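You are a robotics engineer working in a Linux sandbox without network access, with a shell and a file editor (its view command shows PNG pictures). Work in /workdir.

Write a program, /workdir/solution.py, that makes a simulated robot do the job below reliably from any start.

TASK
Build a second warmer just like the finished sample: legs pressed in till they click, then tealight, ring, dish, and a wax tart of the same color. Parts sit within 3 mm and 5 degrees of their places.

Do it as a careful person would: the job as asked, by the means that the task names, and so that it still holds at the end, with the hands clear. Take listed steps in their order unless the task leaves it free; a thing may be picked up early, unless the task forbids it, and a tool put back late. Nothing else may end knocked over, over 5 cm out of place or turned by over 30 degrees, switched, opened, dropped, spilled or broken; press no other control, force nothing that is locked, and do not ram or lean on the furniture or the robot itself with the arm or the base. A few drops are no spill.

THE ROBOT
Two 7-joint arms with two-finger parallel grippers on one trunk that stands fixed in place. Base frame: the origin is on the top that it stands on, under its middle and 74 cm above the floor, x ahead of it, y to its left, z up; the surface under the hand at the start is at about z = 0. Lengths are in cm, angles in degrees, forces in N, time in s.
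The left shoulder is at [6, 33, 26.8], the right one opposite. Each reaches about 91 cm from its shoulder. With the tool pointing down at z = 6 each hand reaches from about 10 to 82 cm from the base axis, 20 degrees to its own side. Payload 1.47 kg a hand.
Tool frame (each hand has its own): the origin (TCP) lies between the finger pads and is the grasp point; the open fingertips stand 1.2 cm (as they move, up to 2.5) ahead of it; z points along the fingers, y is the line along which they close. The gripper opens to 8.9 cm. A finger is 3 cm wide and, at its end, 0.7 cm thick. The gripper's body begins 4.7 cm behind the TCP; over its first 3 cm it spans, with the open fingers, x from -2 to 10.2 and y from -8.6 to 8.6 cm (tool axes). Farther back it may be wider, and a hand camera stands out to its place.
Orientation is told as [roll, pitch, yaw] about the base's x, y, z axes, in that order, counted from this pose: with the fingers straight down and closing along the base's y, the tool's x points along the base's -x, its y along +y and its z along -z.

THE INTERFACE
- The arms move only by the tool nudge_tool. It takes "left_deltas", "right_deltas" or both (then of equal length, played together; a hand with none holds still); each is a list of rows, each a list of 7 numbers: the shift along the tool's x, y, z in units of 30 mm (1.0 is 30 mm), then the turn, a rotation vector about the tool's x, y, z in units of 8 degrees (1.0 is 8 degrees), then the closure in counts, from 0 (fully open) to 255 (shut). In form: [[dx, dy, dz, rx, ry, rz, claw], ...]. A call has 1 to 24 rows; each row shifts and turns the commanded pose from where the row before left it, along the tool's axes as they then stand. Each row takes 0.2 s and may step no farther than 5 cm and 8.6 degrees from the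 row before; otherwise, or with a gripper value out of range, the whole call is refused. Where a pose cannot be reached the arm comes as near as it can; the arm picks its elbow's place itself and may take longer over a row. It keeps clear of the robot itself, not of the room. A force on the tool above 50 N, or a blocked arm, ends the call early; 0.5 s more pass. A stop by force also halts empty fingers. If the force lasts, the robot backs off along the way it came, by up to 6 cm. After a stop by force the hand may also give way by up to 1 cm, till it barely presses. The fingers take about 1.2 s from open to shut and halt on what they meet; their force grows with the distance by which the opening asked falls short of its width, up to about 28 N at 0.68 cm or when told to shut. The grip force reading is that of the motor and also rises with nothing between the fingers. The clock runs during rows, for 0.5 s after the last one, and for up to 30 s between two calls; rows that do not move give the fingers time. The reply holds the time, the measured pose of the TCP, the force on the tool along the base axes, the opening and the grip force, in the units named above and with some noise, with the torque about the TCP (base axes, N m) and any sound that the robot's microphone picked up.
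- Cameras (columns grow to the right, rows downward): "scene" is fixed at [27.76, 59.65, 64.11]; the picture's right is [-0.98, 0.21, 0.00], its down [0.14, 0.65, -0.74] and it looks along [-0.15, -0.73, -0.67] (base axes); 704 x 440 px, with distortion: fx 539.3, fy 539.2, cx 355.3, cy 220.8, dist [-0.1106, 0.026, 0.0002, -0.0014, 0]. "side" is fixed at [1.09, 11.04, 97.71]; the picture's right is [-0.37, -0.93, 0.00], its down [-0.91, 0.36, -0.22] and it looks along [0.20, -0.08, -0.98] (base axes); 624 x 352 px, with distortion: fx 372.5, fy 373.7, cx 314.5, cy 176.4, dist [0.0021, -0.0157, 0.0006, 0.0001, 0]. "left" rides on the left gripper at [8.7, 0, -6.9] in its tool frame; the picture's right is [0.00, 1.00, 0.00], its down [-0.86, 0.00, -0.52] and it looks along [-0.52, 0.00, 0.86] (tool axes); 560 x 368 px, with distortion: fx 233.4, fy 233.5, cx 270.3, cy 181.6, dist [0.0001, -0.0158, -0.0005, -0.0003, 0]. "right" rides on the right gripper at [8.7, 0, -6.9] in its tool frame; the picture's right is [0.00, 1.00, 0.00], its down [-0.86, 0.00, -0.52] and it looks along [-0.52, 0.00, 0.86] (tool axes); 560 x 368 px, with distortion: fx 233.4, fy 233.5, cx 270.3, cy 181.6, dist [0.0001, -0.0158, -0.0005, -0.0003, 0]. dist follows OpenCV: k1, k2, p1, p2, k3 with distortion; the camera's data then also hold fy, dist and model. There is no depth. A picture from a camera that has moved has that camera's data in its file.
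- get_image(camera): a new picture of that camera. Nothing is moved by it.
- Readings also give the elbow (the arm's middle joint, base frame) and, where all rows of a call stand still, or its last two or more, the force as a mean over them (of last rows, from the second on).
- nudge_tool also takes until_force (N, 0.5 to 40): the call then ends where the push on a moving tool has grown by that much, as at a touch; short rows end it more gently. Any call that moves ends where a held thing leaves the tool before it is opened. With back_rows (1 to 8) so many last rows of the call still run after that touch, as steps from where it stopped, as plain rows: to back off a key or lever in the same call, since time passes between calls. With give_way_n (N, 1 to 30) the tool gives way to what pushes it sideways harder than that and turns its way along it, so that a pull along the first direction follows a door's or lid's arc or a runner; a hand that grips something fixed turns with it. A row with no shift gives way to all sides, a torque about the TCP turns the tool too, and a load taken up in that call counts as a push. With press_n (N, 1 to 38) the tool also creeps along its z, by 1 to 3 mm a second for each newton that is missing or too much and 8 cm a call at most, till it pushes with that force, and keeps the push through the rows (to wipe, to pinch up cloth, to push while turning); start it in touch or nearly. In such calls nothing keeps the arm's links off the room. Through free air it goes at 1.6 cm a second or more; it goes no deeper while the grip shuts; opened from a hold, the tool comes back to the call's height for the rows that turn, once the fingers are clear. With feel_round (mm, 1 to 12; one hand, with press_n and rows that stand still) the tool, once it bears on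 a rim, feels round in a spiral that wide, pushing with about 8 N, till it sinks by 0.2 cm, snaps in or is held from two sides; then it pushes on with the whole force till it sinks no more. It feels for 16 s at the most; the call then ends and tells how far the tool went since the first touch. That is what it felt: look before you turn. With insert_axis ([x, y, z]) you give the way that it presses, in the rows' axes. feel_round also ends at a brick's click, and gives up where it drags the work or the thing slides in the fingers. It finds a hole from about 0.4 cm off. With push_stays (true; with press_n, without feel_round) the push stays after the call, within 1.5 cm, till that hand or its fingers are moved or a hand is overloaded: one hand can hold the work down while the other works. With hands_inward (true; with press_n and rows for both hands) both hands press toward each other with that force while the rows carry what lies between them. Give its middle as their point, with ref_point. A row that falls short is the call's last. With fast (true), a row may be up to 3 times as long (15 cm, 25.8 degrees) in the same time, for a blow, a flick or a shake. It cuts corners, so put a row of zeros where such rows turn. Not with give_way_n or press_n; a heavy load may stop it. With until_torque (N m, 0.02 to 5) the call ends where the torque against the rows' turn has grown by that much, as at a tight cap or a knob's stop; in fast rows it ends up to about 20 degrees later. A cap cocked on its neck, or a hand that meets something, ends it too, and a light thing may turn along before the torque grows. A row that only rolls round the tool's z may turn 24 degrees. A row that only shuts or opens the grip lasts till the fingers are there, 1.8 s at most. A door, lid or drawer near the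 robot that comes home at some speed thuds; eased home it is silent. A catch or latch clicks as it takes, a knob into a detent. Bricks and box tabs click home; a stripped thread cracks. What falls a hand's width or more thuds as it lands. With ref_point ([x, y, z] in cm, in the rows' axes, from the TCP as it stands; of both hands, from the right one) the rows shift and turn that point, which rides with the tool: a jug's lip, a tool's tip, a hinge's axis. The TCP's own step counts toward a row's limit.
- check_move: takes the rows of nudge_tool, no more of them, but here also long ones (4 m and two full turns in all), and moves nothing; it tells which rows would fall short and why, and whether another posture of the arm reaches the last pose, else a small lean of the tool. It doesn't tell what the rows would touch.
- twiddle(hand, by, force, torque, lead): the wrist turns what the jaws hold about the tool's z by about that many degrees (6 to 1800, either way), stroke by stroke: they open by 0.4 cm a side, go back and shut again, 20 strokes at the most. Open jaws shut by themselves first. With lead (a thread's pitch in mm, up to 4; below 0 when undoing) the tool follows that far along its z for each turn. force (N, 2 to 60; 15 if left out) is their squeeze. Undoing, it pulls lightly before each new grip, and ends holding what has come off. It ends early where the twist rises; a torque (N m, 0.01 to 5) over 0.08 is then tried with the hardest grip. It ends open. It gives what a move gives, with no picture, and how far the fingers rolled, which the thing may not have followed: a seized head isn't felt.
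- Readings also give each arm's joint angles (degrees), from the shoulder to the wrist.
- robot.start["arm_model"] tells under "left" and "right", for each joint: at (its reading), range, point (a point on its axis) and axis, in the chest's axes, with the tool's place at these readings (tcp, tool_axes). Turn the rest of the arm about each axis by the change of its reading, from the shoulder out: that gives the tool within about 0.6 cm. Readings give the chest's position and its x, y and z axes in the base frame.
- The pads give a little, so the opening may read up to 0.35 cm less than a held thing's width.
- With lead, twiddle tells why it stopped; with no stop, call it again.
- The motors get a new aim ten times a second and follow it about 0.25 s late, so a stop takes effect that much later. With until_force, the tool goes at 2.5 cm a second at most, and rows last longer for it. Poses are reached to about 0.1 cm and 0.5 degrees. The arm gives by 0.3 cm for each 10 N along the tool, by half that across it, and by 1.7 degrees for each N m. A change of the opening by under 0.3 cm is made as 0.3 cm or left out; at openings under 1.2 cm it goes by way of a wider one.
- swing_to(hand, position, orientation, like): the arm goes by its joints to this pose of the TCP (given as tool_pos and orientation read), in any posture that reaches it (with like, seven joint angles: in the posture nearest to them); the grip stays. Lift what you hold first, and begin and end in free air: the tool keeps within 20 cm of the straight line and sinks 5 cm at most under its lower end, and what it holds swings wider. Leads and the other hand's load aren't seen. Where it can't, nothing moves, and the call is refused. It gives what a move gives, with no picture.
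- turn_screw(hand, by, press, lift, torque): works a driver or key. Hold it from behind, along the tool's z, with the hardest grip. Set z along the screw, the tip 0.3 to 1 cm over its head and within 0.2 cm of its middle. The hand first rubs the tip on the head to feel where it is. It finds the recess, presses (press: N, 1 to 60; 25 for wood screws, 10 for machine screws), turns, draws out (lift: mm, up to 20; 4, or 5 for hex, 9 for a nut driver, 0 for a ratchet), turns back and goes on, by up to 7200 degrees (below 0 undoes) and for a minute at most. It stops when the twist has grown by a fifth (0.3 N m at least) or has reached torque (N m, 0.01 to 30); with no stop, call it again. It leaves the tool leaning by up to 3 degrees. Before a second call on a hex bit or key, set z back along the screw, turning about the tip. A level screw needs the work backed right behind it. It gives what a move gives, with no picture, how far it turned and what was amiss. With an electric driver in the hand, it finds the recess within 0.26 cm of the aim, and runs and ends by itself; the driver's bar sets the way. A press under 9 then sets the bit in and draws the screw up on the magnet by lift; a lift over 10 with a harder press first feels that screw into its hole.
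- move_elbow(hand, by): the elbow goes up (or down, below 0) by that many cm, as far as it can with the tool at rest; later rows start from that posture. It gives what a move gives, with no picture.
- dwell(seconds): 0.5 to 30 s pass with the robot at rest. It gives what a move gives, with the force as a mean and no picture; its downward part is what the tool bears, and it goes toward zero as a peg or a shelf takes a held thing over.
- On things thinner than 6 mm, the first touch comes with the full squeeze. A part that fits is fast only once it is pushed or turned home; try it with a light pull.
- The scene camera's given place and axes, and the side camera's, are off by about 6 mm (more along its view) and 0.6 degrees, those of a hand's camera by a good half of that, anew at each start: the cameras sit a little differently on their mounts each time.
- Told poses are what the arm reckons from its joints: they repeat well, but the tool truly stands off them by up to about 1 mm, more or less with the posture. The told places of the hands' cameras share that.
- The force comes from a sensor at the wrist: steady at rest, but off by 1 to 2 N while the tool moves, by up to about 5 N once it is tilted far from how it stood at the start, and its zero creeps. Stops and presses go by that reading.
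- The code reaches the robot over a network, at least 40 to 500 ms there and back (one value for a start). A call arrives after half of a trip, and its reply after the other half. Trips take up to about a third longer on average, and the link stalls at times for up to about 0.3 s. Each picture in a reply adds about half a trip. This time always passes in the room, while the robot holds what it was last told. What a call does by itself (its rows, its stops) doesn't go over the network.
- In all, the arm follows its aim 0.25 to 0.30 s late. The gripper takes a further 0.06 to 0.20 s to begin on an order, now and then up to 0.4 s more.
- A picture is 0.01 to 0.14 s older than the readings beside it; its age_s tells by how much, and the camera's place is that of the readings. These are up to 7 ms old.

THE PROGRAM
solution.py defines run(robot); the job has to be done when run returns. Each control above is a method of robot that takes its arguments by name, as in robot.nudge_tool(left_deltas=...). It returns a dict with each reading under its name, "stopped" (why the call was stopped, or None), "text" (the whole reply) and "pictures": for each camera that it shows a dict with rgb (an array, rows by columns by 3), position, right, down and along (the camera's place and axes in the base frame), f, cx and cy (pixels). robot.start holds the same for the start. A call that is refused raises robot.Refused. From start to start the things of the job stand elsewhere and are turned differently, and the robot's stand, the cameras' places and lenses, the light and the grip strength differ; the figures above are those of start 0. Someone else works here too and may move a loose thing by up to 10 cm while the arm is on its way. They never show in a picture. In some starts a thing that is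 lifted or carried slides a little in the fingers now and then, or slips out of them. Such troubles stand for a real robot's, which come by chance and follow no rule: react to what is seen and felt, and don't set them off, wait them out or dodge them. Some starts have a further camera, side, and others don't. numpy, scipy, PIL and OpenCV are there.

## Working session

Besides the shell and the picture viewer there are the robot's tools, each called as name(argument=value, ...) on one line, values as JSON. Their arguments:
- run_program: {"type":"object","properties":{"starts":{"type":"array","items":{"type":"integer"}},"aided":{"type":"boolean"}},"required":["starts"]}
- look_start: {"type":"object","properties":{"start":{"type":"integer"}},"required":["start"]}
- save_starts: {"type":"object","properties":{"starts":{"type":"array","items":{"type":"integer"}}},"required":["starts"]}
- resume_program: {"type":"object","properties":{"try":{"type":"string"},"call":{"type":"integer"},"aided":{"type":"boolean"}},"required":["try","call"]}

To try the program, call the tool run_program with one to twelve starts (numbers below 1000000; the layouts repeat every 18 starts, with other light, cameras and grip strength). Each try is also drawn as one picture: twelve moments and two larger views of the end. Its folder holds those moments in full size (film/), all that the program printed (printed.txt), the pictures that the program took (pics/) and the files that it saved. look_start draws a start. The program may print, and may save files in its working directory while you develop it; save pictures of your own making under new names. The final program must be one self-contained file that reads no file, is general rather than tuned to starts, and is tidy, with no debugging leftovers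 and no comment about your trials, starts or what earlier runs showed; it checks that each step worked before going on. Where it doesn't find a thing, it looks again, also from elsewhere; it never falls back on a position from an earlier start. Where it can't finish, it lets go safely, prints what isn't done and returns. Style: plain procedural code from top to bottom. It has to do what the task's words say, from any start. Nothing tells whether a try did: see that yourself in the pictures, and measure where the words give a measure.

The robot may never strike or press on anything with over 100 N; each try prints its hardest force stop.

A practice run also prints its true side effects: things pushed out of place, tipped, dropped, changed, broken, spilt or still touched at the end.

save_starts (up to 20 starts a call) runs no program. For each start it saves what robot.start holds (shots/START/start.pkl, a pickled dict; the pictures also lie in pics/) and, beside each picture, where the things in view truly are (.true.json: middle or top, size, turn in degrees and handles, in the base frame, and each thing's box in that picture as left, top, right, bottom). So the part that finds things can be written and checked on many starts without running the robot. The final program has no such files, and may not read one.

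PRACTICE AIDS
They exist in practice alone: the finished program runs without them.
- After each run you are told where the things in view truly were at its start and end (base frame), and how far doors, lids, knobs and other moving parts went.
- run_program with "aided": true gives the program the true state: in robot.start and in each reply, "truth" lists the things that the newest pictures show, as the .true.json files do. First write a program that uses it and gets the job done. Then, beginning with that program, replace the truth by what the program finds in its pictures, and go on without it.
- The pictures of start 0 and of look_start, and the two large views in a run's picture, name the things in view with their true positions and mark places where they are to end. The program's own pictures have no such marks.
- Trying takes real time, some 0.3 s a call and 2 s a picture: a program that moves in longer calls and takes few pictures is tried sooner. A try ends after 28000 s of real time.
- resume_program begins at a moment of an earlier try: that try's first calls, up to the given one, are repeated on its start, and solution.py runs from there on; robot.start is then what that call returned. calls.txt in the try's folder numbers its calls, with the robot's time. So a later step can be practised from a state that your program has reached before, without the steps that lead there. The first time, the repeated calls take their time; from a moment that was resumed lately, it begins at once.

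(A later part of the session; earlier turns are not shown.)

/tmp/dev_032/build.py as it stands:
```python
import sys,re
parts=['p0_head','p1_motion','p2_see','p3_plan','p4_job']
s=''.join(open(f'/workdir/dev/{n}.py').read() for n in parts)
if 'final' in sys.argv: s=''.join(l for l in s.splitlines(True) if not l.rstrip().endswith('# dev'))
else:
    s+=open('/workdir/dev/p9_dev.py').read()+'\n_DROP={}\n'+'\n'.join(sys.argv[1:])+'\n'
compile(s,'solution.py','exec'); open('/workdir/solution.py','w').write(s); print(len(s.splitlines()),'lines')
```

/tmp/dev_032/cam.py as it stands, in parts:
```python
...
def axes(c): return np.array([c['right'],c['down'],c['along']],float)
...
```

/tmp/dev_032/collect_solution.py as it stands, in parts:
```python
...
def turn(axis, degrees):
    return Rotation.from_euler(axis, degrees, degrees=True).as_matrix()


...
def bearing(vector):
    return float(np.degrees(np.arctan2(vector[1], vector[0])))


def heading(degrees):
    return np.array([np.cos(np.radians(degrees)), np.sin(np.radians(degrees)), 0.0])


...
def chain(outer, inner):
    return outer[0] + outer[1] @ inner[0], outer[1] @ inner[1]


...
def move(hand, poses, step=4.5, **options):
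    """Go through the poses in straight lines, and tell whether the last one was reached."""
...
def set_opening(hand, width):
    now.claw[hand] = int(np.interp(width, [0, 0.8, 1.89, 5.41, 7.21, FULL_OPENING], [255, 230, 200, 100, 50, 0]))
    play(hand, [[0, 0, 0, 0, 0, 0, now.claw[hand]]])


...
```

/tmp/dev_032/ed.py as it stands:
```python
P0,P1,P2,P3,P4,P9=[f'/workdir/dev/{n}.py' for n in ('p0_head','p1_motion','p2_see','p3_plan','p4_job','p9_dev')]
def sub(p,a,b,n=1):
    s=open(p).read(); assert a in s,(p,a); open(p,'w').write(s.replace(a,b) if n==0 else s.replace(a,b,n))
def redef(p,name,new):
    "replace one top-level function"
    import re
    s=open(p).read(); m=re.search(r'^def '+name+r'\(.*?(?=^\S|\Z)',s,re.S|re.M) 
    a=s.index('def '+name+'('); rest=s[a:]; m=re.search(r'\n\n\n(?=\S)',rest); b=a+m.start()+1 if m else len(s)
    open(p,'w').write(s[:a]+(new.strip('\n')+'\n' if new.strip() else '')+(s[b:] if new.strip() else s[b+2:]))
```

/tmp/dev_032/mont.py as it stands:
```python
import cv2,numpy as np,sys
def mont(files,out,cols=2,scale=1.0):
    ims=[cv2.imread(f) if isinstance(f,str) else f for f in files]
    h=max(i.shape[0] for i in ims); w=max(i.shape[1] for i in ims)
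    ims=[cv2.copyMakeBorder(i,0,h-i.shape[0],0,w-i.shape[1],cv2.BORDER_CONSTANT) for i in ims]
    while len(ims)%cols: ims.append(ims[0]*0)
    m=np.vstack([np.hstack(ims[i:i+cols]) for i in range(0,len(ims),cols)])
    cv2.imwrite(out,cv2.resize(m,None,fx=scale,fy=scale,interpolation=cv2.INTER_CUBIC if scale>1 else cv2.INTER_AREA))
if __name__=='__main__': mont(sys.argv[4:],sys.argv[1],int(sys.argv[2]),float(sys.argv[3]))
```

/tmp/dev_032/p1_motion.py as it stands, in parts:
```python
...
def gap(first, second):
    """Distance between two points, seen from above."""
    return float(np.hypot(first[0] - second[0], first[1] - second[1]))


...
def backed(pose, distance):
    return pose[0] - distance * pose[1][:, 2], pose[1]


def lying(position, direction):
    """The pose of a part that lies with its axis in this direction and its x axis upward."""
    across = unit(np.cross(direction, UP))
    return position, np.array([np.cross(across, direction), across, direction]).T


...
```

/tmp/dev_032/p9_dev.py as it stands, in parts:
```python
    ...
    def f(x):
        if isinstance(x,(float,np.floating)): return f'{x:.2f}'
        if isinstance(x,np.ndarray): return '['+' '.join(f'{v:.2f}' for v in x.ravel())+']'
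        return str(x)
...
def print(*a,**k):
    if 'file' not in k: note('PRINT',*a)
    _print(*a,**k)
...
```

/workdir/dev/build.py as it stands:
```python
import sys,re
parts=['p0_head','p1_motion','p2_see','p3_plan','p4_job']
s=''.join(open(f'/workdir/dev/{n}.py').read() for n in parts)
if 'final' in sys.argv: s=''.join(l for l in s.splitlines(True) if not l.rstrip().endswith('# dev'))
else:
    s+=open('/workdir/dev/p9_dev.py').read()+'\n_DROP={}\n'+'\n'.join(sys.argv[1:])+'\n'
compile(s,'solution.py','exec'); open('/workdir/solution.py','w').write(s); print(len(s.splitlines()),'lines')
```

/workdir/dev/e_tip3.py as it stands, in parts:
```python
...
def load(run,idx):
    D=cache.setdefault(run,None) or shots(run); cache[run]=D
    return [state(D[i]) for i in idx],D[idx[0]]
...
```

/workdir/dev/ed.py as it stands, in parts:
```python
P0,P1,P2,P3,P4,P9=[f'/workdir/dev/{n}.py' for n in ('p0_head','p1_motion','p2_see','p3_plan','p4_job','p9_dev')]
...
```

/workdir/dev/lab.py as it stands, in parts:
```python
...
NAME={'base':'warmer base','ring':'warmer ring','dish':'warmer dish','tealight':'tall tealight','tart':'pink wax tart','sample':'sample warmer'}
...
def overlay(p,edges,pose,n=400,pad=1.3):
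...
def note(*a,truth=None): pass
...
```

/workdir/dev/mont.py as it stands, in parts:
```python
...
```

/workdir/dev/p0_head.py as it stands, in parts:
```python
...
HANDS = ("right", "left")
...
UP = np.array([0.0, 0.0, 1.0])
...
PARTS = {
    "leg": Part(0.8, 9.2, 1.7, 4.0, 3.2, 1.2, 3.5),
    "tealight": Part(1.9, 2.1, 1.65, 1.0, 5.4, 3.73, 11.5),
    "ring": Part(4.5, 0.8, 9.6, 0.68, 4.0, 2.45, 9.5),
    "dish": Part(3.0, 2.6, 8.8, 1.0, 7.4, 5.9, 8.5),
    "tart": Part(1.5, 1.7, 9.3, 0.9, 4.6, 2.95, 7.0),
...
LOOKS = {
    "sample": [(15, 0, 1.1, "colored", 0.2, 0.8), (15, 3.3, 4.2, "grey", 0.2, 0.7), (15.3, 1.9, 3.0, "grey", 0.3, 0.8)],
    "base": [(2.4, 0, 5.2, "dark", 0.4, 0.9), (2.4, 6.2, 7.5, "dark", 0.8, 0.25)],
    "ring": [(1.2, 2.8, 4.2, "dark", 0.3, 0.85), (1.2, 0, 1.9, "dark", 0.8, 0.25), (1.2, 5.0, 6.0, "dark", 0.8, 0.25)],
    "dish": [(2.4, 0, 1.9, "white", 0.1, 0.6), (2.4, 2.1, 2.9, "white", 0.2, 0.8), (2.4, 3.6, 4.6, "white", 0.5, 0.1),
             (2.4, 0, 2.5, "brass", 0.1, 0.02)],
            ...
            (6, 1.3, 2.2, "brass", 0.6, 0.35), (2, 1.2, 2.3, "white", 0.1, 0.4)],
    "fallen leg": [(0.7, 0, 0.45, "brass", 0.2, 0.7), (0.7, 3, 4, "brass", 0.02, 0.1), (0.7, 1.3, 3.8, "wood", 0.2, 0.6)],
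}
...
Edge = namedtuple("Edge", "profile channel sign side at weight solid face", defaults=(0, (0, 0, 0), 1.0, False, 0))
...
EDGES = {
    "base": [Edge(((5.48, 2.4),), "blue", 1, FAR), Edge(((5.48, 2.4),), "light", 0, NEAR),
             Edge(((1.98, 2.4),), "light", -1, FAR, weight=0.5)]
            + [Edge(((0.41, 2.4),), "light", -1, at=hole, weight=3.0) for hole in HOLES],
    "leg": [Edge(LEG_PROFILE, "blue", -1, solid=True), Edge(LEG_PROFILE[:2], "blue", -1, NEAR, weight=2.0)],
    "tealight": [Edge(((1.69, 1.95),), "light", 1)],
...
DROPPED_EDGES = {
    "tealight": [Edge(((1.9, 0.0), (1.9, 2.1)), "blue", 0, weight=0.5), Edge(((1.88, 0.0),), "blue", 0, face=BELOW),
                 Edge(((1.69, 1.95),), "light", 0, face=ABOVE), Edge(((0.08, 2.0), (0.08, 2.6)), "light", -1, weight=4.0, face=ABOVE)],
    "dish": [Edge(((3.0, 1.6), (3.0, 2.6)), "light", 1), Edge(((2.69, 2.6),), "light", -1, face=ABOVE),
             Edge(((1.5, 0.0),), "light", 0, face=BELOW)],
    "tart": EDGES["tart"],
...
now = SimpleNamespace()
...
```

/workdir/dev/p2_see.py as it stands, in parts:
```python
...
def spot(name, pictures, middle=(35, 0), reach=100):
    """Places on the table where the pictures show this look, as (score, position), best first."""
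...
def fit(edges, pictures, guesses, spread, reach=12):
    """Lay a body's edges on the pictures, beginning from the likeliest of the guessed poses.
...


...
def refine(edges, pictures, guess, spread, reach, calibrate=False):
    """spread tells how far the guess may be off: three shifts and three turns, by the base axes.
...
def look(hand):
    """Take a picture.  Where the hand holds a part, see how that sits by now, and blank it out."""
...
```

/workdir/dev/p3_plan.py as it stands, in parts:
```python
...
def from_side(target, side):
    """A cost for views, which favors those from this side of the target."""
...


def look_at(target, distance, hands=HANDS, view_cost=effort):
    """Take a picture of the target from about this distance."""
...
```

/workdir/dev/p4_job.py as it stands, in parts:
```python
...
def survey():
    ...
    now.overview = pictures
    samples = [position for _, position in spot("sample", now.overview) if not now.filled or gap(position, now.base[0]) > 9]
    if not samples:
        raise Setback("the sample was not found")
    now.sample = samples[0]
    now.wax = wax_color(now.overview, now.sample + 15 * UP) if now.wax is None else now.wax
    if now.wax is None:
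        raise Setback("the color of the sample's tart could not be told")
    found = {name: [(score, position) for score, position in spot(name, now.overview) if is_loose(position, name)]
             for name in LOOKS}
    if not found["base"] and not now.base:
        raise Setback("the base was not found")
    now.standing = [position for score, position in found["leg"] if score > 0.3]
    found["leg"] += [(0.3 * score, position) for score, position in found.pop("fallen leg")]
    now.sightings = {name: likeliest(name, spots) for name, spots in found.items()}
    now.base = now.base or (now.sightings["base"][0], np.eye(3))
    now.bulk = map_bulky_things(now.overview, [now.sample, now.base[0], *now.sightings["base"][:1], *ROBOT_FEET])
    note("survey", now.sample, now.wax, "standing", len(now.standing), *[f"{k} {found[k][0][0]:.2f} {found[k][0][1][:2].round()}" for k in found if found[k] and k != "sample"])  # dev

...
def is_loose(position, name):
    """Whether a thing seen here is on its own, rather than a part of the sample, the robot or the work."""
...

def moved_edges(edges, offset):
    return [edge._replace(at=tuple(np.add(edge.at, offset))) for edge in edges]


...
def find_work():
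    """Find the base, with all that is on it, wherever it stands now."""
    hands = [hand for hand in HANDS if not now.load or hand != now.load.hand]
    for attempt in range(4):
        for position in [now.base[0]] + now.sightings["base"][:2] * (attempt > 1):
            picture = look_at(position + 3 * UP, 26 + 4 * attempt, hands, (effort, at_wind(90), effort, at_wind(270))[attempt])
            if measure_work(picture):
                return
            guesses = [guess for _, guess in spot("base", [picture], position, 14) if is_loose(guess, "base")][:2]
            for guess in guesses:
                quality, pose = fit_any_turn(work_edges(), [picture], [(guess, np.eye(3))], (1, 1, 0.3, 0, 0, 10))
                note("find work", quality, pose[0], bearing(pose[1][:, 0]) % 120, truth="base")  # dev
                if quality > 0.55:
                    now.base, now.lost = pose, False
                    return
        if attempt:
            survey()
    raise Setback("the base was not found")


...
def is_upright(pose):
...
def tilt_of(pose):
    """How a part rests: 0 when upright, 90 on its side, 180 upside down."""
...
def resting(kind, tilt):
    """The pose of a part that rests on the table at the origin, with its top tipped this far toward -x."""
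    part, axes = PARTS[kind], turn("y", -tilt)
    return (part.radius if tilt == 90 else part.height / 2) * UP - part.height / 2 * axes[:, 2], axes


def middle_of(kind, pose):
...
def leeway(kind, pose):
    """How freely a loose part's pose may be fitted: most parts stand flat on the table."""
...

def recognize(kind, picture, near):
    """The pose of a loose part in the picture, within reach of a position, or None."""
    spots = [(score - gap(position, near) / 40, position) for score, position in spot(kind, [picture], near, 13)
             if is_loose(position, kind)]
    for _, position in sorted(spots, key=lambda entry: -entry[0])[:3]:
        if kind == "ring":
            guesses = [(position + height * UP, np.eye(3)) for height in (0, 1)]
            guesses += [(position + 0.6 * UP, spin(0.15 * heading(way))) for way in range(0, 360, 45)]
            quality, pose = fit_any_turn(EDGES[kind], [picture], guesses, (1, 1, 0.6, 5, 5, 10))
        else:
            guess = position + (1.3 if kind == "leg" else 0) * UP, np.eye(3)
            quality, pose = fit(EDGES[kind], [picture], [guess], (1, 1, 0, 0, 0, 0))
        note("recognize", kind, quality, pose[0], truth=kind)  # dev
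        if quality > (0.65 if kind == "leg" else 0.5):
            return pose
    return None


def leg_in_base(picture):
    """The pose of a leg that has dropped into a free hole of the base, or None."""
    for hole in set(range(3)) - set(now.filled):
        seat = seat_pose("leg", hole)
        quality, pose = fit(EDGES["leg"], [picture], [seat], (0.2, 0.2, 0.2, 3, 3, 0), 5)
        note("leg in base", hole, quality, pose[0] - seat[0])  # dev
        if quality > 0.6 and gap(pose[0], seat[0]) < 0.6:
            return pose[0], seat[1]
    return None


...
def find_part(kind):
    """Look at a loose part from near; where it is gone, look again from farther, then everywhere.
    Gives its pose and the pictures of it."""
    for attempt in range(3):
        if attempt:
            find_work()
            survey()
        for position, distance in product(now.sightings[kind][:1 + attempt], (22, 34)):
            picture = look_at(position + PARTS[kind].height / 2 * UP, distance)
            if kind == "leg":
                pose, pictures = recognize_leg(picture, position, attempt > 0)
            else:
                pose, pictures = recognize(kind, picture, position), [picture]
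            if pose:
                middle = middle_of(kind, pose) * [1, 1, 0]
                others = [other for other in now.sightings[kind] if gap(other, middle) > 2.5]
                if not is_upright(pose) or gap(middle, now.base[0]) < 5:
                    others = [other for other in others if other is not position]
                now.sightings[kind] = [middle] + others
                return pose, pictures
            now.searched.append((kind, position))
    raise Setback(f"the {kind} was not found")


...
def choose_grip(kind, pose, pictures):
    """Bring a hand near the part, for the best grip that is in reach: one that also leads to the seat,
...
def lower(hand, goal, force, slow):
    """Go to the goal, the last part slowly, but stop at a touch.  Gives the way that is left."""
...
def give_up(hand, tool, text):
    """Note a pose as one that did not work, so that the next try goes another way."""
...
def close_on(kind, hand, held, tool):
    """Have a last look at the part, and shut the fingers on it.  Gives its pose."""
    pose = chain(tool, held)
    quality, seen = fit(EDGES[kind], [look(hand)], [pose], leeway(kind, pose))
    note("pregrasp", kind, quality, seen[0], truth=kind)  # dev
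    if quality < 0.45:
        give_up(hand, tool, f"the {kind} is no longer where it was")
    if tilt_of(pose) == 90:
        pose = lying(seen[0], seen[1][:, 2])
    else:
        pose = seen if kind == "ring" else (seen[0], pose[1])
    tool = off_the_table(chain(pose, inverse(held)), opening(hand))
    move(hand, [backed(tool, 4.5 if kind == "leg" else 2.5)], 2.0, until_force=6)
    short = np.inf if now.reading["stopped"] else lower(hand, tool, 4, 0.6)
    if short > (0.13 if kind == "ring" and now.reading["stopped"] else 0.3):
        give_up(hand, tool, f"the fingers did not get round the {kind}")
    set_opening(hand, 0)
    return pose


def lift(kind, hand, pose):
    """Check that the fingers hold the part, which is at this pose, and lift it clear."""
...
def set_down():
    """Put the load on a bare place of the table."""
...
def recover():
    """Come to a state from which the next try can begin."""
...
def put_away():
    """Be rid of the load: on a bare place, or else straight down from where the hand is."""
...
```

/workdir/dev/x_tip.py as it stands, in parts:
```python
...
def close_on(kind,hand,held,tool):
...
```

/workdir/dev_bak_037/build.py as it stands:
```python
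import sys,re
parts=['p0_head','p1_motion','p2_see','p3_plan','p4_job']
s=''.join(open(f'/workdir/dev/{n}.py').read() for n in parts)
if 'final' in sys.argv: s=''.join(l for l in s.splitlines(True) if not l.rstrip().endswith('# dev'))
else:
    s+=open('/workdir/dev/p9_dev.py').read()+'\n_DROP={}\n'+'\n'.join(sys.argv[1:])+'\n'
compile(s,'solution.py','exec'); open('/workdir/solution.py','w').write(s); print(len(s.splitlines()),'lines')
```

```bash
cd /workdir; cat > /tmp/e4.py <<'EOF'
import sys; sys.path.insert(0,'/workdir/dev')
from ed import *
sub(P0,'''    "fallen leg": [''','''    "dropped tealight": [(2.6, 0, 1.0, "grey", 0.3, 0.8), (2.6, 2.7, 3.7, "grey", 0.5, 0.15)],
    "fallen leg": [''')
sub(P4,'''    found = {name: [(score, position) for score, position in spot(name, now.overview) if is_loose(position, name)]
             for name in LOOKS}
''','''    found = {name: loose_spots(name, now.overview) for name in ("base", "fallen leg", *PARTS)}
''')
sub(P4,'''def moved_edges(edges, offset):''','''def was_dropped(kind):
    return any(other == kind for other, _ in now.drops)


def loose_spots(name, pictures, middle=(35, 0), reach=100):
    """Like spot, for things that are on their own."""
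    looks = "dropped tealight" if name == "tealight" and was_dropped(name) else name
    return [(score, position) for score, position in spot(looks, pictures, middle, reach) if is_loose(position, name)]


def moved_edges(edges, offset):''')
sub(P4,'''[guess for _, guess in spot("base", [picture], position, 14) if is_loose(guess, "base")][:2]
            for guess in guesses:''','''loose_spots("base", [picture], position, 14)[:2]
            for _, guess in guesses:''')
sub(P4,'''            guesses = loose_spots("base", [picture], position, 14)[:2]
            for _, guess in guesses:''','''            for _, guess in loose_spots("base", [picture], position, 14)[:2]:''')
sub(P4,'''    spots = [(score - gap(position, near) / 40, position) for score, position in spot(kind, [picture], near, 13)
             if is_loose(position, kind)]
    for _, position in sorted(spots, key=lambda entry: -entry[0])[:3]:
''','''    for _, position in spots_near(kind, picture, near)[:3]:
''')
sub(P4,'''def recognize(kind, picture, near):''','''def spots_near(kind, picture, near):
    return sorted(loose_spots(kind, [picture], near, 13), key=lambda entry: gap(entry[1], near) / 40 - entry[0])


def recognize(kind, picture, near):''')
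sub(P4,'''def leg_in_base(picture):''','''def recognize_dropped(kind, picture, near):
    """The pose of a part that may have landed any way up, or None, and pictures from all round it."""
    landings = [(0, 0), (180, 0)] + [(90, angle) for angle in range(0, 360, 30) if kind != "dish"]
    for position in [position for score, position in spots_near(kind, picture, near) if score > 0.2][:2]:
        pictures = [look_at(position + UP, 19, HANDS, from_side(position, heading(way))) for way in (0, 120, 240)]
        fits = [refine(DROPPED_EDGES[kind], pictures, chain((middle, turn("z", angle)), resting(kind, tilt)),
                       (1, 1, 0, 0, 0, 15 * (tilt == 90)), 10)
                for _, middle in loose_spots(kind, pictures, position, 4)[:1] for tilt, angle in landings]
        quality, pose = max(fits, key=lambda result: result[0], default=(0, None))
        note("dropped", kind, *[round(q, 2) for q, _ in fits], pose and tilt_of(pose), pose and pose[1][:, 2], pose and middle_of(kind, pose))  # dev
        if pose and quality > (0.33 if tilt_of(pose) == 90 else 0.45):
            return pose, pictures
    return None, [picture]


def leg_in_base(picture):''')
sub(P4,'''            else:
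                pose, pictures = recognize(kind, picture, position), [picture]
''','''            elif kind in DROPPED_EDGES and was_dropped(kind):
                pose, pictures = recognize_dropped(kind, picture, position)
            else:
                pose, pictures = recognize(kind, picture, position), [picture]
''')
sub(P4,'''    quality, seen = fit(EDGES[kind], [look(hand)], [pose], leeway(kind, pose))
''','''    tipped = kind != "leg" and not is_upright(pose)
    quality, seen = fit((DROPPED_EDGES if tipped else EDGES)[kind], [look(hand)], [pose], leeway(kind, pose))
''')
sub(P4,'''    if quality < 0.45:
        give_up(hand, tool, f"the {kind} is no longer''','''    if quality < (0.28 if tipped else 0.45):
        give_up(hand, tool, f"the {kind} is no longer''')
EOF
python3 /tmp/e4.py
cat > dev/x_tip2.py <<'EOF'
_TIP={'tealight':2,'tart':2}
def _wrong_quarter(kind):
    pose,pics=find_part(kind); note('HOOK found',kind,tilt_of(pose))
    if tilt_of(pose)>=90*_TIP[kind]: return True
    pose=(pose[0]+PARTS[kind].height*pose[1][:,2],pose[1]@turn('y',180))
    if tilt_of(pose)==90: pose=lying(pose[0],pose[1][:,2])
    hand,held,tool,firm=choose_grip(kind,pose,pics)
    pose=chain(tool,held); move(hand,[backed(tool,2.5)],2.0,until_force=6); lower(hand,tool,4,0.6); set_opening(hand,0)
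    lift(kind,hand,pose); set_down(); now.drops.append((kind,now.sightings[kind][0]))
_install=install; _done=set()
def install_leg(n): pass
def install(kind):
    if kind not in _TIP: return
    if kind not in _done:
        _done.add(kind)
        for _ in range(5):
            try:
                if _wrong_quarter(kind): break
            except Setback as e:
                note('HOOK',e); recover()
                if now.load: put_away()
        note('HOOK done'); now.failures.clear(); now.spares.clear()
    for _ in range(5):
        if now.load: set_down()
        pose,pics=find_part(kind)
        if is_upright(pose): note('RIGHTED',kind); return
        hand,held,tool,firm=choose_grip(kind,pose,pics); lift(kind,hand,close_on(kind,hand,held,tool)); set_down()
def center_tart(): pass
EOF
python3 dev/build.py "$(cat dev/x_tip2.py)"; grep -n "" runs/037_start143/calls.txt | awk -F'[ :]+' '{print}' | grep -E " 47[3-9]\.[0-9]" | head -5 | cut -c1-150
```

```text
1886 lines
297:297 474.2 s nudge_tool
298:298 475.9 s nudge_tool
299:299 477.5 s nudge_tool
300:300 478.1 s check_move
301:301 479.8 s nudge_tool
```

run_program(starts=[2,9,12], aided=true)

```text
start 2: the program ran to its end; ended at 873 s after 480 calls; force stops 0; side effects: none; picture: runs/041_start2/film.png
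truly, at the start (base frame, cm): warmer base middle [16.4, 3.3, 1.2], turned -58.0 degrees; tall tealight middle [22.6, 36.2, 1.1], turned 14.0 degrees; warmer ring middle [37.1, -13.1, 0.4], turned -82.0 degrees; warmer dish middle [8.4, -15.3, 1.3], turned 156.0 degrees; pink wax tart middle [29.3, 20.9, 0.9], turned -52.0 degrees; brass leg middle [40.9, 23.6, 5.9], turned -87.0 degrees; brass leg middle [41.1, 18.6, 5.9], turned -87.0 degrees; brass leg middle [41.4, 13.6, 5.9], turned -87.0 degrees; leg block middle [41.1, 18.6, 1.0], turned -87.0 degrees; sample warmer middle [45.0, 3.0, 7.7], turned -90.0 degrees; green wax tart middle [34.0, -22.0, 0.9], turned -90.0 degrees; ring rest middle [26.5, -12.0, 0.5], turned -90.0 degrees; teal party t-shirt middle [76.4, 38.0, 0.2], its own corners (two of the hem, then the upper outer ends) [[99.5, 54.7, 0.2], [99.5, 21.4, 0.2], [64.9, 12.8, 0.3], [64.9, 63.2, 0.3]], the middle of its top edge [56.1, 38.0, 0.2], 100% lying open; leaflet middle [55.6, -35.0, 13.3], turned 90.0 degrees; carousel turntable middle [73.0, -7.0, 10.3], turned 90.0 degrees
truly, at the end (base frame, cm): warmer base middle [16.4, 3.3, 1.2], turned -58.0 degrees; tall tealight middle [30.0, 12.0, 1.1], turned -169.0 degrees; warmer ring middle [37.1, -13.1, 0.4], turned -82.0 degrees; warmer dish middle [8.4, -15.3, 1.3], turned 156.0 degrees; pink wax tart middle [33.7, -46.7, 0.9], turned -102.0 degrees; brass leg middle [40.9, 23.6, 5.9], turned -87.0 degrees; brass leg middle [41.1, 18.6, 5.9], turned -87.0 degrees; brass leg middle [41.4, 13.6, 5.9], turned -87.0 degrees
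The warmer is built.

start 9: the program ran to its end; ended at 1161 s after 618 calls; force stops 0; side effects: none; picture: runs/041_start9/film.png
truly, at the start (base frame, cm): warmer base middle [19.1, 4.6, 1.2], turned -39.0 degrees; tall tealight middle [46.2, 10.4, 1.1], turned 165.0 degrees; warmer ring middle [19.3, -13.5, 1.0], turned 46.0 degrees; warmer dish middle [17.4, -29.9, 1.3], turned -34.0 degrees; pink wax tart middle [24.1, 16.6, 0.9], turned -165.0 degrees; brass leg middle [34.7, 20.4, 5.9], turned -96.0 degrees; brass leg middle [34.1, 15.5, 5.9], turned -96.0 degrees; brass leg middle [33.6, 10.5, 5.9], turned -96.0 degrees; sample warmer middle [45.0, -2.0, 7.7], turned -90.0 degrees; ring rest middle [26.5, -17.0, 0.5], turned -90.0 degrees; green wax tart middle [34.0, -27.0, 0.9], turned -90.0 degrees; carousel turntable middle [73.0, -12.0, 10.3], turned 90.0 degrees; leg block middle [34.1, 15.5, 1.0], turned -96.0 degrees; leaflet middle [55.6, -40.0, 13.3], turned 90.0 degrees
truly, at the end (base frame, cm): warmer base middle [19.1, 4.6, 1.2], turned -39.0 degrees; tall tealight middle [46.2, 12.0, 1.1], turned 143.0 degrees; warmer ring middle [19.3, -13.5, 1.0], turned 45.0 degrees; warmer dish middle [17.4, -29.9, 1.3], turned -34.0 degrees; pink wax tart middle [30.7, -4.0, 0.9], turned -66.0 degrees; brass leg middle [34.7, 20.4, 5.9], turned -96.0 degrees; brass leg middle [34.1, 15.5, 5.9], turned -96.0 degrees; brass leg middle [33.6, 10.5, 5.9], turned -96.0 degrees
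The warmer is built.

start 12: the program ran to its end; ended at 929 s after 698 calls; force stops 0; side effects: none; picture: runs/041_start12/film.png
truly, at the start (base frame, cm): warmer base middle [16.9, -15.2, 1.2], turned 12.0 degrees; tall tealight middle [21.3, 2.8, 1.1], turned 84.0 degrees; warmer ring middle [22.6, -30.3, 1.1], turned 53.0 degrees; warmer dish middle [14.9, -49.0, 1.3], turned 7.0 degrees; pink wax tart middle [54.4, -6.0, 0.9], turned -179.0 degrees; brass leg middle [32.6, 4.2, 5.9], turned -73.0 degrees; brass leg middle [34.1, -0.6, 5.9], turned -73.0 degrees; brass leg middle [35.6, -5.3, 5.9], turned -73.0 degrees; sample warmer middle [45.0, -17.0, 7.7], turned -90.0 degrees; leg block middle [34.1, -0.6, 1.0], turned -73.0 degrees; leaflet middle [55.6, -55.0, 13.3], turned 90.0 degrees; green wax tart middle [34.0, -42.0, 0.9], turned -90.0 degrees; ring rest middle [26.5, -32.0, 0.5], turned -90.0 degrees; carousel turntable middle [73.0, -27.0, 10.3], turned 90.0 degrees; teal party t-shirt middle [76.4, 18.0, 0.2], its own corners (two of the hem, then the upper outer ends) [[99.5, 34.7, 0.2], [99.5, 1.4, 0.2], [64.9, -7.2, 0.3], [64.9, 43.2, 0.3]], the middle of its top edge [56.1, 18.0, 0.2], 100% lying open
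truly, at the end (base frame, cm): warmer base middle [16.9, -15.2, 1.2], turned 12.0 degrees; tall tealight middle [30.0, 11.9, 1.1], turned 101.0 degrees; warmer ring middle [22.6, -30.3, 1.1], turned 53.0 degrees; warmer dish middle [14.9, -49.0, 1.3], turned 7.0 degrees; pink wax tart middle [38.0, 15.8, 0.9], turned -135.0 degrees; brass leg middle [32.6, 4.2, 5.9], turned -73.0 degrees; brass leg middle [34.1, -0.6, 5.9], turned -73.0 degrees; brass leg middle [35.6, -5.3, 5.9], turned -73.0 degrees
Setback: the left arm fell short of its goal.
The warmer is built.
```

```bash
cd /workdir; python3 - <<'EOF'
import re
for s in (2,9,12):
    print('==',s)
    for l in open(f'runs/041_start{s}/log.txt'):
        if ' dropped ' in l:
            w=l.split(); q=[float(x) for x in w[4:18]]; print(w[0],w[1],w[3],'up',q[0],'inv',q[1],'side',max(q[2:]),' '.join(w[18:]))
        elif re.search('HOOK [^f]|RIGHTED|PRINT|pregrasp',l): print(l.split('|')[0][:90].rstrip())
        elif ' grip ' in l: print('    ',re.sub(r' at \[.*','',l).strip())
        elif 'set down' in l: print('    ',l.strip())
EOF
```

```text
== 2
     150 #17 grip tealight right cost 7.97 yaw -240.00 lean 30.00 crowd 0.00
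     181 #18 set down tealight left 0.10 [30.00 -26.95 2.81]
220 #22 tealight up 0.2 inv 0.17 side 0.5 90 [-0.05 1.00 0.00] [30.09 -28.03 1.90]
     241 #22 grip tealight right cost 8.02 yaw -86.96 lean 55.00 crowd 0.00
     270 #23 set down tealight left 0.10 [30.00 12.00 0.73]
306 #27 tealight up 0.44 inv 0.64 side 0.27 180 [-0.00 0.00 -1.00] [30.02 12.14 1.05]
306 #27 HOOK done
338 #31 tealight up 0.39 inv 0.61 side 0.27 180 [-0.00 0.00 -1.00] [29.99 12.13 1.05]
     345 #31 grip tealight right cost 7.87 yaw -60.00 lean 30.00 crowd 0.00
346 #32 pregrasp tealight 0.69 [30.00 12.06 1.93]
     378 #33 set down tealight left 0.11 [30.00 -26.95 2.76]
417 #37 tealight up 0.17 inv 0.13 side 0.41 90 [-0.04 -1.00 0.00] [29.96 -27.96 1.90]
     439 #37 grip tealight right cost 8.00 yaw -92.02 lean 55.00 crowd 0.00
440 #38 pregrasp tealight 0.37 [30.07 -26.88 1.86]
     469 #39 set down tealight left 0.10 [30.00 12.00 0.67]
505 #43 tealight up 0.72 inv 0.19 side 0.22 0 [0.00 0.00 1.00] [30.03 12.12 1.05]
505 #43 RIGHTED tealight
     526 #44 grip tart right cost 8.44 yaw -255.00 lean 30.00 crowd 0.00
     553 #45 set down tart left 0.10 [34.00 -35.15 2.80]
590 #49 tart up 0.36 inv 0.28 side 0.41 90 [0.16 -0.99 0.00] [34.10 -36.28 1.50]
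     598 #49 grip tart right cost 7.40 yaw -260.55 lean 55.00 crowd 0.00
     625 #50 set down tart left 0.01 [22.00 16.00 1.01]
660 #54 tart up 0.79 inv 0.41 side 0.39 0 [0.00 0.00 1.00] [21.35 16.04 0.85]
     669 #54 grip tart right cost 7.96 yaw -150.00 lean 30.00 crowd 0.00
     695 #55 set down tart left 0.13 [26.00 -35.15 2.86]
728 #59 tart up 0.27 inv 0.23 side 0.47 90 [-0.01 -1.00 0.00] [25.83 -36.15 1.50]
     736 #59 grip tart right cost 7.70 yaw 89.46 lean 55.00 crowd 0.00
     762 #60 set down tart left 0.08 [22.00 -24.00 0.96]
794 #64 tart up 0.68 inv 0.42 side 0.39 0 [0.00 0.00 1.00] [21.72 -24.21 0.85]
     803 #64 grip tart right cost 7.83 yaw -150.00 lean 30.00 crowd 0.00
     828 #65 set down tart left 0.06 [34.00 -43.15 2.86]
832 #65 HOOK done
863 #69 tart up 0.82 inv 0.34 side 0.43 0 [0.00 0.00 1.00] [33.77 -46.60 0.85]
863 #69 RIGHTED tart
873 #69 PRINT The warmer is built.
== 9
     166 #17 grip tealight left cost 10.00 yaw -270.00 lean 55.00 crowd 0.00
     194 #18 set down tealight left 0.14 [26.00 26.95 1.90]
229 #22 tealight up 0.14 inv 0.15 side 0.31 90 [-0.04 -1.00 0.00] [26.23 28.39 1.90]
257 #25 tealight up 0.13 inv 0.09 side 0.16 90 [0.94 0.34 0.00] [33.25 22.55 1.90]
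287 #29 tealight up 0.13 inv 0.07 side 0.32 90 [-0.08 -1.00 0.00] [26.10 28.49 1.90]
315 #32 tealight up 0.1 inv 0.14 side 0.19 90 [-0.85 0.52 0.00] [34.17 22.53 1.90]
422 #45 tealight up 0.13 inv 0.07 side 0.33 90 [-0.09 -1.00 0.00] [26.06 28.48 1.90]
450 #48 tealight up 0.12 inv 0.18 side 0.23 90 [-0.63 0.77 0.00] [34.17 22.08 1.90]
483 #52 tealight up 0.1 inv 0.08 side 0.14 90 [-0.96 -0.29 0.00] [33.29 22.98 1.90]
509 #55 tealight up 0.15 inv 0.07 side 0.37 90 [-0.07 -1.00 0.00] [26.08 28.46 1.90]
     517 #55 grip tealight left cost 7.67 yaw 85.79 lean 55.00 crowd 0.00
530 #55 HOOK the tealight slipped out of the fingers
564 #59 tealight up 0.11 inv 0.08 side 0.38 90 [-0.15 -0.99 0.00] [25.96 27.70 1.90]
     572 #59 grip tealight left cost 7.70 yaw 81.36 lean 55.00 crowd 0.00
     601 #60 set down tealight left 0.13 [30.00 -4.00 0.72]
635 #64 tealight up 0.29 inv 0.82 side 0.27 180 [-0.00 0.00 -1.00] [30.03 -3.92 1.05]
635 #64 HOOK done
667 #68 tealight up 0.31 inv 0.67 side 0.24 180 [-0.00 0.00 -1.00] [30.05 -3.91 1.05]
     673 #68 grip tealight left cost 7.91 yaw 30.00 lean 30.00 crowd 0.01
674 #69 pregrasp tealight 0.78 [30.10 -3.86 1.97]
     702 #70 set down tealight left 0.10 [21.26 44.74 2.76]
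735 #74 tealight up 0.2 inv 0.13 side 0.43 90 [0.70 -0.71 0.00] [22.40 43.90 1.90]
     741 #74 grip tealight left cost 8.42 yaw -225.47 lean 30.00 crowd 0.00
742 #75 pregrasp tealight 0.41 [21.60 44.75 1.93]
     770 #76 set down tealight left 0.07 [46.00 12.00 1.77]
815 #80 tealight up 0.68 inv 0.25 side 0.2 0 [0.00 0.00 1.00] [46.28 11.95 1.05]
815 #80 RIGHTED tealight
     828 #81 grip tart left cost 8.63 yaw -255.00 lean 30.00 crowd 0.13
     852 #82 set down tart left 0.03 [26.00 36.85 2.85]
885 #86 tart up 0.71 inv 0.37 side 0.36 0 [0.00 0.00 1.00] [26.06 32.71 0.85]
     894 #86 grip tart left cost 7.63 yaw -255.00 lean 55.00 crowd 0.00
909 #86 HOOK the tart slipped out of the fingers
942 #90 tart up 0.34 inv 0.23 side 0.42 90 [0.38 0.92 0.00] [28.45 39.85 1.50]
     958 #90 grip tart left cost 9.33 yaw -112.48 lean 62.00 crowd 0.00
967 #90 HOOK the fingers did not close on the tart
1000 #94 tart up 0.3 inv 0.22 side 0.69 90 [0.91 -0.41 0.00] [28.83 40.31 1.50]
     1013 #94 grip tart left cost 19.23 yaw -24.46 lean 0.00 crowd 0.00
     1041 #95 set down tart left 0.65 [26.00 -27.15 1.50]
1076 #99 tart up 0.27 inv 0.25 side 0.5 90 [-0.51 -0.86 0.00] [26.15 -28.19 1.50]
     1088 #99 grip tart left cost 8.34 yaw -120.95 lean 30.00 crowd 0.00
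     1114 #100 set down tart left 0.05 [30.00 -4.00 1.95]
1118 #100 HOOK done
1148 #104 tart up 0.78 inv 0.4 side 0.43 0 [0.00 0.00 1.00] [30.78 -4.00 0.85]
1148 #104 RIGHTED tart
1160 #104 PRINT The warmer is built.
== 12
     152 #17 grip tealight right cost 7.55 yaw -105.00 lean 30.00 crowd 0.00
162 #17 HOOK the fingers did not close on the tealight
     174 #18 grip tealight right cost 7.86 yaw -105.00 lean 30.00 crowd 0.16
     201 #19 set down tealight left 0.11 [23.05 12.00 2.81]
233 #23 tealight up 0.21 inv 0.25 side 0.47 90 [1.00 0.01 0.00] [21.84 12.03 1.90]
     262 #23 grip tealight left cost 10.59 yaw -179.45 lean 62.00 crowd 0.00
274 #23 HOOK there is no place to set the tealight down
351 #27 tealight up 0.19 inv 0.24 side 0.45 90 [1.00 -0.00 0.00] [21.89 12.01 1.90]
     379 #27 grip tealight left cost 10.66 yaw -180.16 lean 62.00 crowd 0.01
     407 #28 set down tealight left 0.18 [26.00 -4.00 0.38]
437 #32 tealight up 0.34 inv 0.84 side 0.27 180 [-0.00 0.00 -1.00] [26.05 -4.20 1.05]
437 #32 HOOK done
464 #36 tealight up 0.35 inv 0.87 side 0.27 180 [-0.00 0.00 -1.00] [26.06 -4.20 1.05]
     470 #36 grip tealight left cost 7.97 yaw -270.00 lean 30.00 crowd 0.00
471 #37 pregrasp tealight 0.80 [26.04 -4.06 1.94]
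     496 #38 set down tealight left 0.16 [30.00 33.05 2.78]
521 #40 PRINT Setback: the left arm fell short of its goal.
552 #44 tealight up 0.13 inv 0.12 side 0.44 90 [-0.04 -1.00 0.00] [30.01 31.74 1.90]
     556 #44 grip tealight left cost 7.85 yaw 87.98 lean 30.00 crowd 0.00
558 #45 pregrasp tealight 0.47 [30.07 32.97 1.84]
     584 #46 set down tealight left 0.09 [30.00 12.00 1.74]
615 #50 tealight up 0.71 inv 0.24 side 0.19 0 [0.00 0.00 1.00] [30.00 11.77 1.05]
615 #50 RIGHTED tealight
     651 #51 grip tart right cost 13.64 yaw -240.00 lean 55.00 crowd 0.41
     677 #52 set down tart left 0.11 [26.60 -43.40 1.81]
708 #56 tart up 0.32 inv 0.19 side 0.69 90 [0.71 0.71 0.00] [25.83 -43.78 1.50]
708 #56 HOOK no hand can reach the tart
744 #60 tart up 0.24 inv 0.21 side 0.7 90 [0.71 0.70 0.00] [25.81 -43.75 1.50]
744 #60 HOOK no hand can reach the tart
782 #64 tart up 0.24 inv 0.2 side 0.67 90 [0.71 0.70 0.00] [25.83 -43.75 1.50]
782 #64 HOOK no hand can reach the tart
818 #68 tart up 0.26 inv 0.21 side 0.68 90 [0.73 0.69 0.00] [25.81 -43.74 1.50]
818 #68 HOOK no hand can reach the tart
823 #68 HOOK done
853 #72 tart up 0.24 inv 0.21 side 0.7 90 [0.70 0.71 0.00] [25.82 -43.74 1.50]
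     861 #72 grip tart right cost 7.90 yaw -134.81 lean 30.00 crowd 0.00
862 #73 pregrasp tart 0.73 [25.18 -44.43 1.50]
     887 #74 set down tart left 0.12 [38.00 16.00 1.97]
915 #78 tart up 0.83 inv 0.35 side 0.48 0 [0.00 0.00 1.00] [38.07 15.75 0.85]
915 #78 RIGHTED tart
929 #78 PRINT The warmer is built.
```

```bash
cd /workdir; cat > dev/e_tip4.py <<'EOF'
import sys; sys.path.insert(0,'/workdir/dev')
from e_tip3 import *
S2=[('tart','041_start2',(47,48,49),(34.1,-36.2),90),('tart','041_start2',(57,58,59),(25.8,-36.1),90),('tart','041_start9',(88,89,90),(28.45,39.85),0),('tart','041_start9',(92,93,94),(28.8,40.3),-24),('tart','041_start9',(97,98,99),(26.15,-28.2),60),('tart','041_start12',(54,55,56),(25.83,-43.78),45),('tealight','041_start9',(20,21,22),(26.1,28.45),-94),('tealight','041_start9',(43,44,45),(26.1,28.45),-94)]
if __name__=='__main__':
  ims=[]
  for kind,run,idx,P,way in S2:
    pics,d=load(run,idx); P=np.array([*P,0.]); now.drops=[(kind,P)]; now.sample=np.array([99,99,0]); now.filled=[]
    mid=loose_spots(kind,pics,P,4)[0][1]
    t=[t for t in d['truth'] or [] if t['name']==NAME[kind]]
    fits=[refine(DROPPED_EDGES[kind],pics,chain((P,turn('z',way+180+a)),resting(kind,90)),(1,1,0,0,0,15),6) for a in (0,180)]
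    print(run,idx,mid,[(round(q,2),round(bearing(p[1][:,2]))) for q,p in fits],t and (t[0]['centre'],t[0]['yaw'],t[0]['tilt']))
    ims+=[overlay(p,DROPPED_EDGES[kind],fits[0][1],190) for p in pics]
  mont(ims,'dev/v.png',6)
EOF
python3 dev/e_tip4.py
```

```text
041_start2 (47, 48, 49) [ 34.  -36.6   0. ] [(0.38, 93), (0.41, -81)] ([34.1, -36.6, 1.4], -63.0, 69)
041_start2 (57, 58, 59) [ 26.  -36.5   0. ] [(0.41, 92), (0.46, -90)] ([25.8, -36.7, 1.4], -133.0, 69)
041_start9 (88, 89, 90) [28.65 39.75  0.  ] [(0.28, 1), (0.36, -180)] ([28.4, 40.0, 1.4], -149.0, 69)
041_start9 (92, 93, 94) [29.  40.5  0. ] [(0.68, -24), (0.58, 151)] ([28.7, 40.3, 1.5], -115.0, 90)
041_start9 (97, 98, 99) [ 26.05 -28.6    0.  ] [(0.44, 64), (0.5, -121)] ([26.0, -28.5, 1.4], -6.0, 69)
041_start12 (54, 55, 56) [ 26.03 -43.88   0.  ] [(0.66, 45), (0.6, -136)] ([25.9, -43.8, 1.5], -45.0, 90)
041_start9 (20, 21, 22) [26.3  28.35  0.  ] [(0.31, -97), (0.26, 89)] ([26.0, 28.5, 1.9], 179.0, 90)
041_start9 (43, 44, 45) [26.6  28.35  0.  ] [(0.33, -95), (0.28, 88)] ([26.0, 28.5, 1.9], 179.0, 90)
```

View /workdir/dev/v.png

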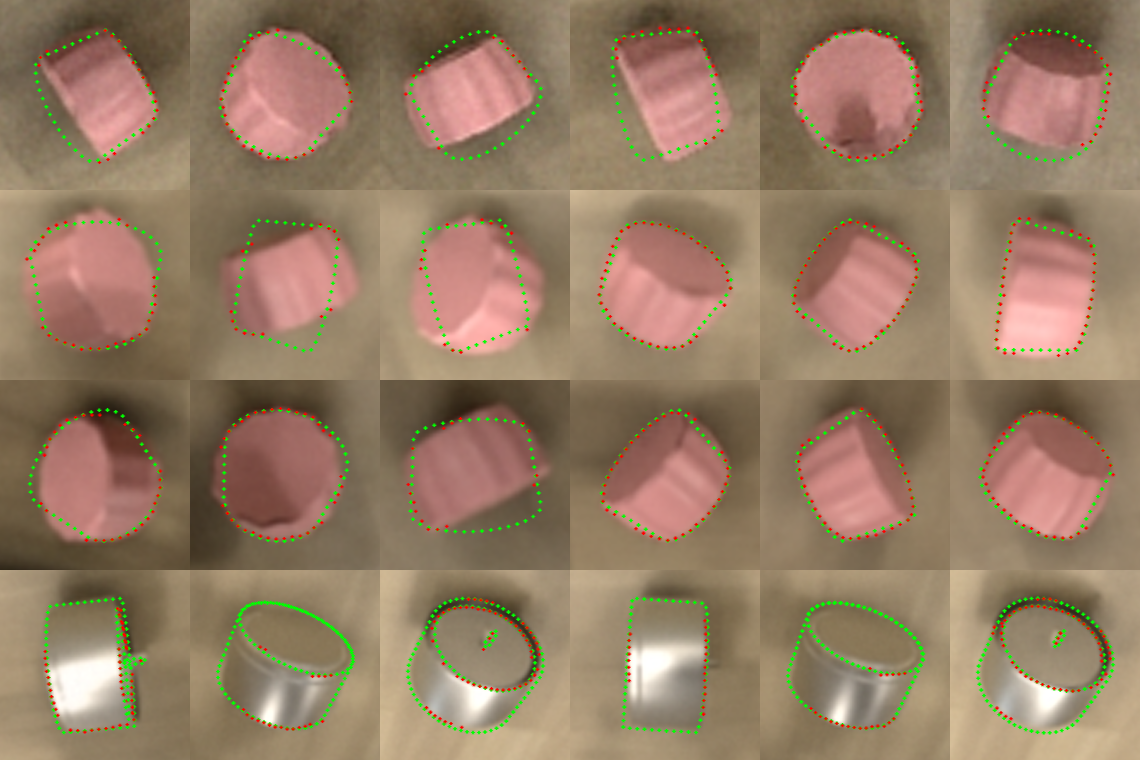

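```bash
cd /workdir; cat > /tmp/e5.py <<'EOF'
import sys; sys.path.insert(0,'/workdir/dev')
from ed import *
sub(P4,'''    return (part.radius if tilt == 90 else part.height / 2) * UP - part.height / 2 * axes[:, 2], axes''','''    return (part.radius if 45 < tilt < 135 else part.height / 2) * UP - part.height / 2 * axes[:, 2], axes''')
EOF
python3 /tmp/e5.py; python3 - <<'EOF'
import sys; sys.path.insert(0,'/workdir/dev')
from e_tip4 import *
now.sample=np.array([99,99,0])
T=[('041_start2',(47,48,49),(34.1,-36.4),(69,90)),('041_start2',(57,58,59),(25.8,-36.5),(69,90)),('041_start9',(88,89,90),(28.45,39.85),(69,-113)),('041_start9',(92,93,94),(28.8,40.3),(90,-24)),('041_start9',(97,98,99),(26.1,-28.4),(69,60)),('041_start12',(54,55,56),(25.83,-43.78),(90,45)),('040_start7',(43,44,46),(26,-40),(90,-89)),('041_start2',(52,53,54),(21.35,16),(0,0)),('041_start12',(76,77,78),(38,15.8),(0,0)),('041_start9',(84,85,86),(26,32.7),(0,0))]
for prof in (((1.215,0),(1.425,1.7)),((1.15,0),(1.42,0.6),(1.45,1.7)),((1.15,0),(1.45,0.9),(1.45,1.7)),((1.2,0),(1.5,1.7))):
  E=[Edge(prof,'tint',1)]; print(prof)
  for run,idx,P,tr in T:
    pics,d=load(run,idx); now.filled=[]; now.drops=[]; mid=loose_spots('tart',pics,np.array([*P,0.]),4)[0][1]
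    F=[]
    for tilt,a in [(0,0),(180,0)]+list(product((69,90),range(0,360,30))):
        g=chain((mid,turn('z',a)),resting('tart',tilt)); q,pose=refine(E,pics,g,(1,1,0.1*(0<tilt<180),0,0,15*(0<tilt<180)),10); F.append((q,tilt,bearing(pose[1][:,2])))
    ok=lambda f:(f[1]==tr[0]==0) or (0<f[1]<180 and tr[0] and np.cos(np.radians(f[2]-tr[1]))>0.9)
    b=max(f for f in F if ok(f)); w=max(f for f in F if not ok(f)); print(f'   {tr} right {b[0]:.2f} t{b[1]} d{b[2]:.0f} | wrong {w[0]:.2f} t{w[1]} d{w[2]:.0f}', '' if b>w else 'BAD')
EOF
```

```text
((1.215, 0), (1.425, 1.7))
   (69, 90) right 0.72 t69 d87 | wrong 0.43 t69 d173 
   (69, 90) right 0.74 t69 d90 | wrong 0.49 t69 d-84 
   (69, -113) right 0.41 t90 d-123 | wrong 0.68 t69 d-51 BAD
   (90, -24) right 0.70 t90 d-24 | wrong 0.55 t90 d151 
   (69, 60) right 0.51 t69 d71 | wrong 0.75 t69 d90 BAD
   (90, 45) right 0.69 t90 d45 | wrong 0.62 t90 d-136 
   (90, -89) right 0.73 t90 d-89 | wrong 0.57 t90 d108 
   (0, 0) right 0.78 t0 d0 | wrong 0.53 t69 d-64 
   (0, 0) right 0.78 t0 d0 | wrong 0.59 t69 d156 
   (0, 0) right 0.71 t0 d0 | wrong 0.60 t69 d91 
((1.15, 0), (1.42, 0.6), (1.45, 1.7))
   (69, 90) right 0.90 t69 d88 | wrong 0.53 t90 d-72 
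   (69, 90) right 0.94 t69 d89 | wrong 0.61 t90 d-70 
   (69, -113) right 0.47 t90 d-122 | wrong 0.86 t69 d-52 BAD
   (90, -24) right 0.93 t90 d-24 | wrong 0.55 t90 d148 
   (69, 60) right 0.90 t69 d85 | wrong 0.94 t69 d90 BAD
   (90, 45) right 0.94 t90 d46 | wrong 0.62 t90 d-135 
   (90, -89) right 0.96 t90 d-90 | wrong 0.61 t90 d101 
   (0, 0) right 0.91 t0 d0 | wrong 0.67 t69 d-35 
   (0, 0) right 0.94 t0 d0 | wrong 0.73 t69 d156 
   (0, 0) right 0.97 t0 d0 | wrong 0.75 t69 d-35 
((1.15, 0), (1.45, 0.9), (1.45, 1.7))
   (69, 90) right 0.87 t69 d87 | wrong 0.51 t90 d-70 
   (69, 90) right 0.89 t69 d89 | wrong 0.59 t90 d-67 
   (69, -113) right 0.44 t90 d-125 | wrong 0.84 t69 d-53 BAD
   (90, -24) right 0.91 t90 d-25 | wrong 0.56 t90 d152 
   (69, 60) right 0.85 t69 d82 | wrong 0.94 t69 d90 BAD
   (90, 45) right 0.90 t90 d46 | wrong 0.64 t90 d-135 
   (90, -89) right 0.94 t90 d-90 | wrong 0.58 t69 d91 
   (0, 0) right 0.88 t0 d0 | wrong 0.71 t69 d-43 
   (0, 0) right 0.87 t0 d0 | wrong 0.70 t69 d161 
   (0, 0) right 0.92 t0 d0 | wrong 0.76 t69 d-35 
((1.2, 0), (1.5, 1.7))
   (69, 90) right 0.79 t69 d87 | wrong 0.45 t69 d171 
   (69, 90) right 0.80 t69 d88 | wrong 0.46 t90 d-66 
   (69, -113) right 0.38 t90 d-126 | wrong 0.69 t69 d-51 BAD
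   (90, -24) right 0.74 t90 d-24 | wrong 0.51 t90 d150 
   (69, 60) right 0.57 t69 d71 | wrong 0.83 t69 d89 BAD
   (90, 45) right 0.70 t90 d46 | wrong 0.56 t90 d-136 
   (90, -89) right 0.76 t90 d-89 | wrong 0.54 t90 d95 
   (0, 0) right 0.77 t0 d0 | wrong 0.52 t69 d60 
   (0, 0) right 0.86 t0 d0 | wrong 0.55 t69 d161 
   (0, 0) right 0.77 t0 d0 | wrong 0.56 t69 d-93 
```

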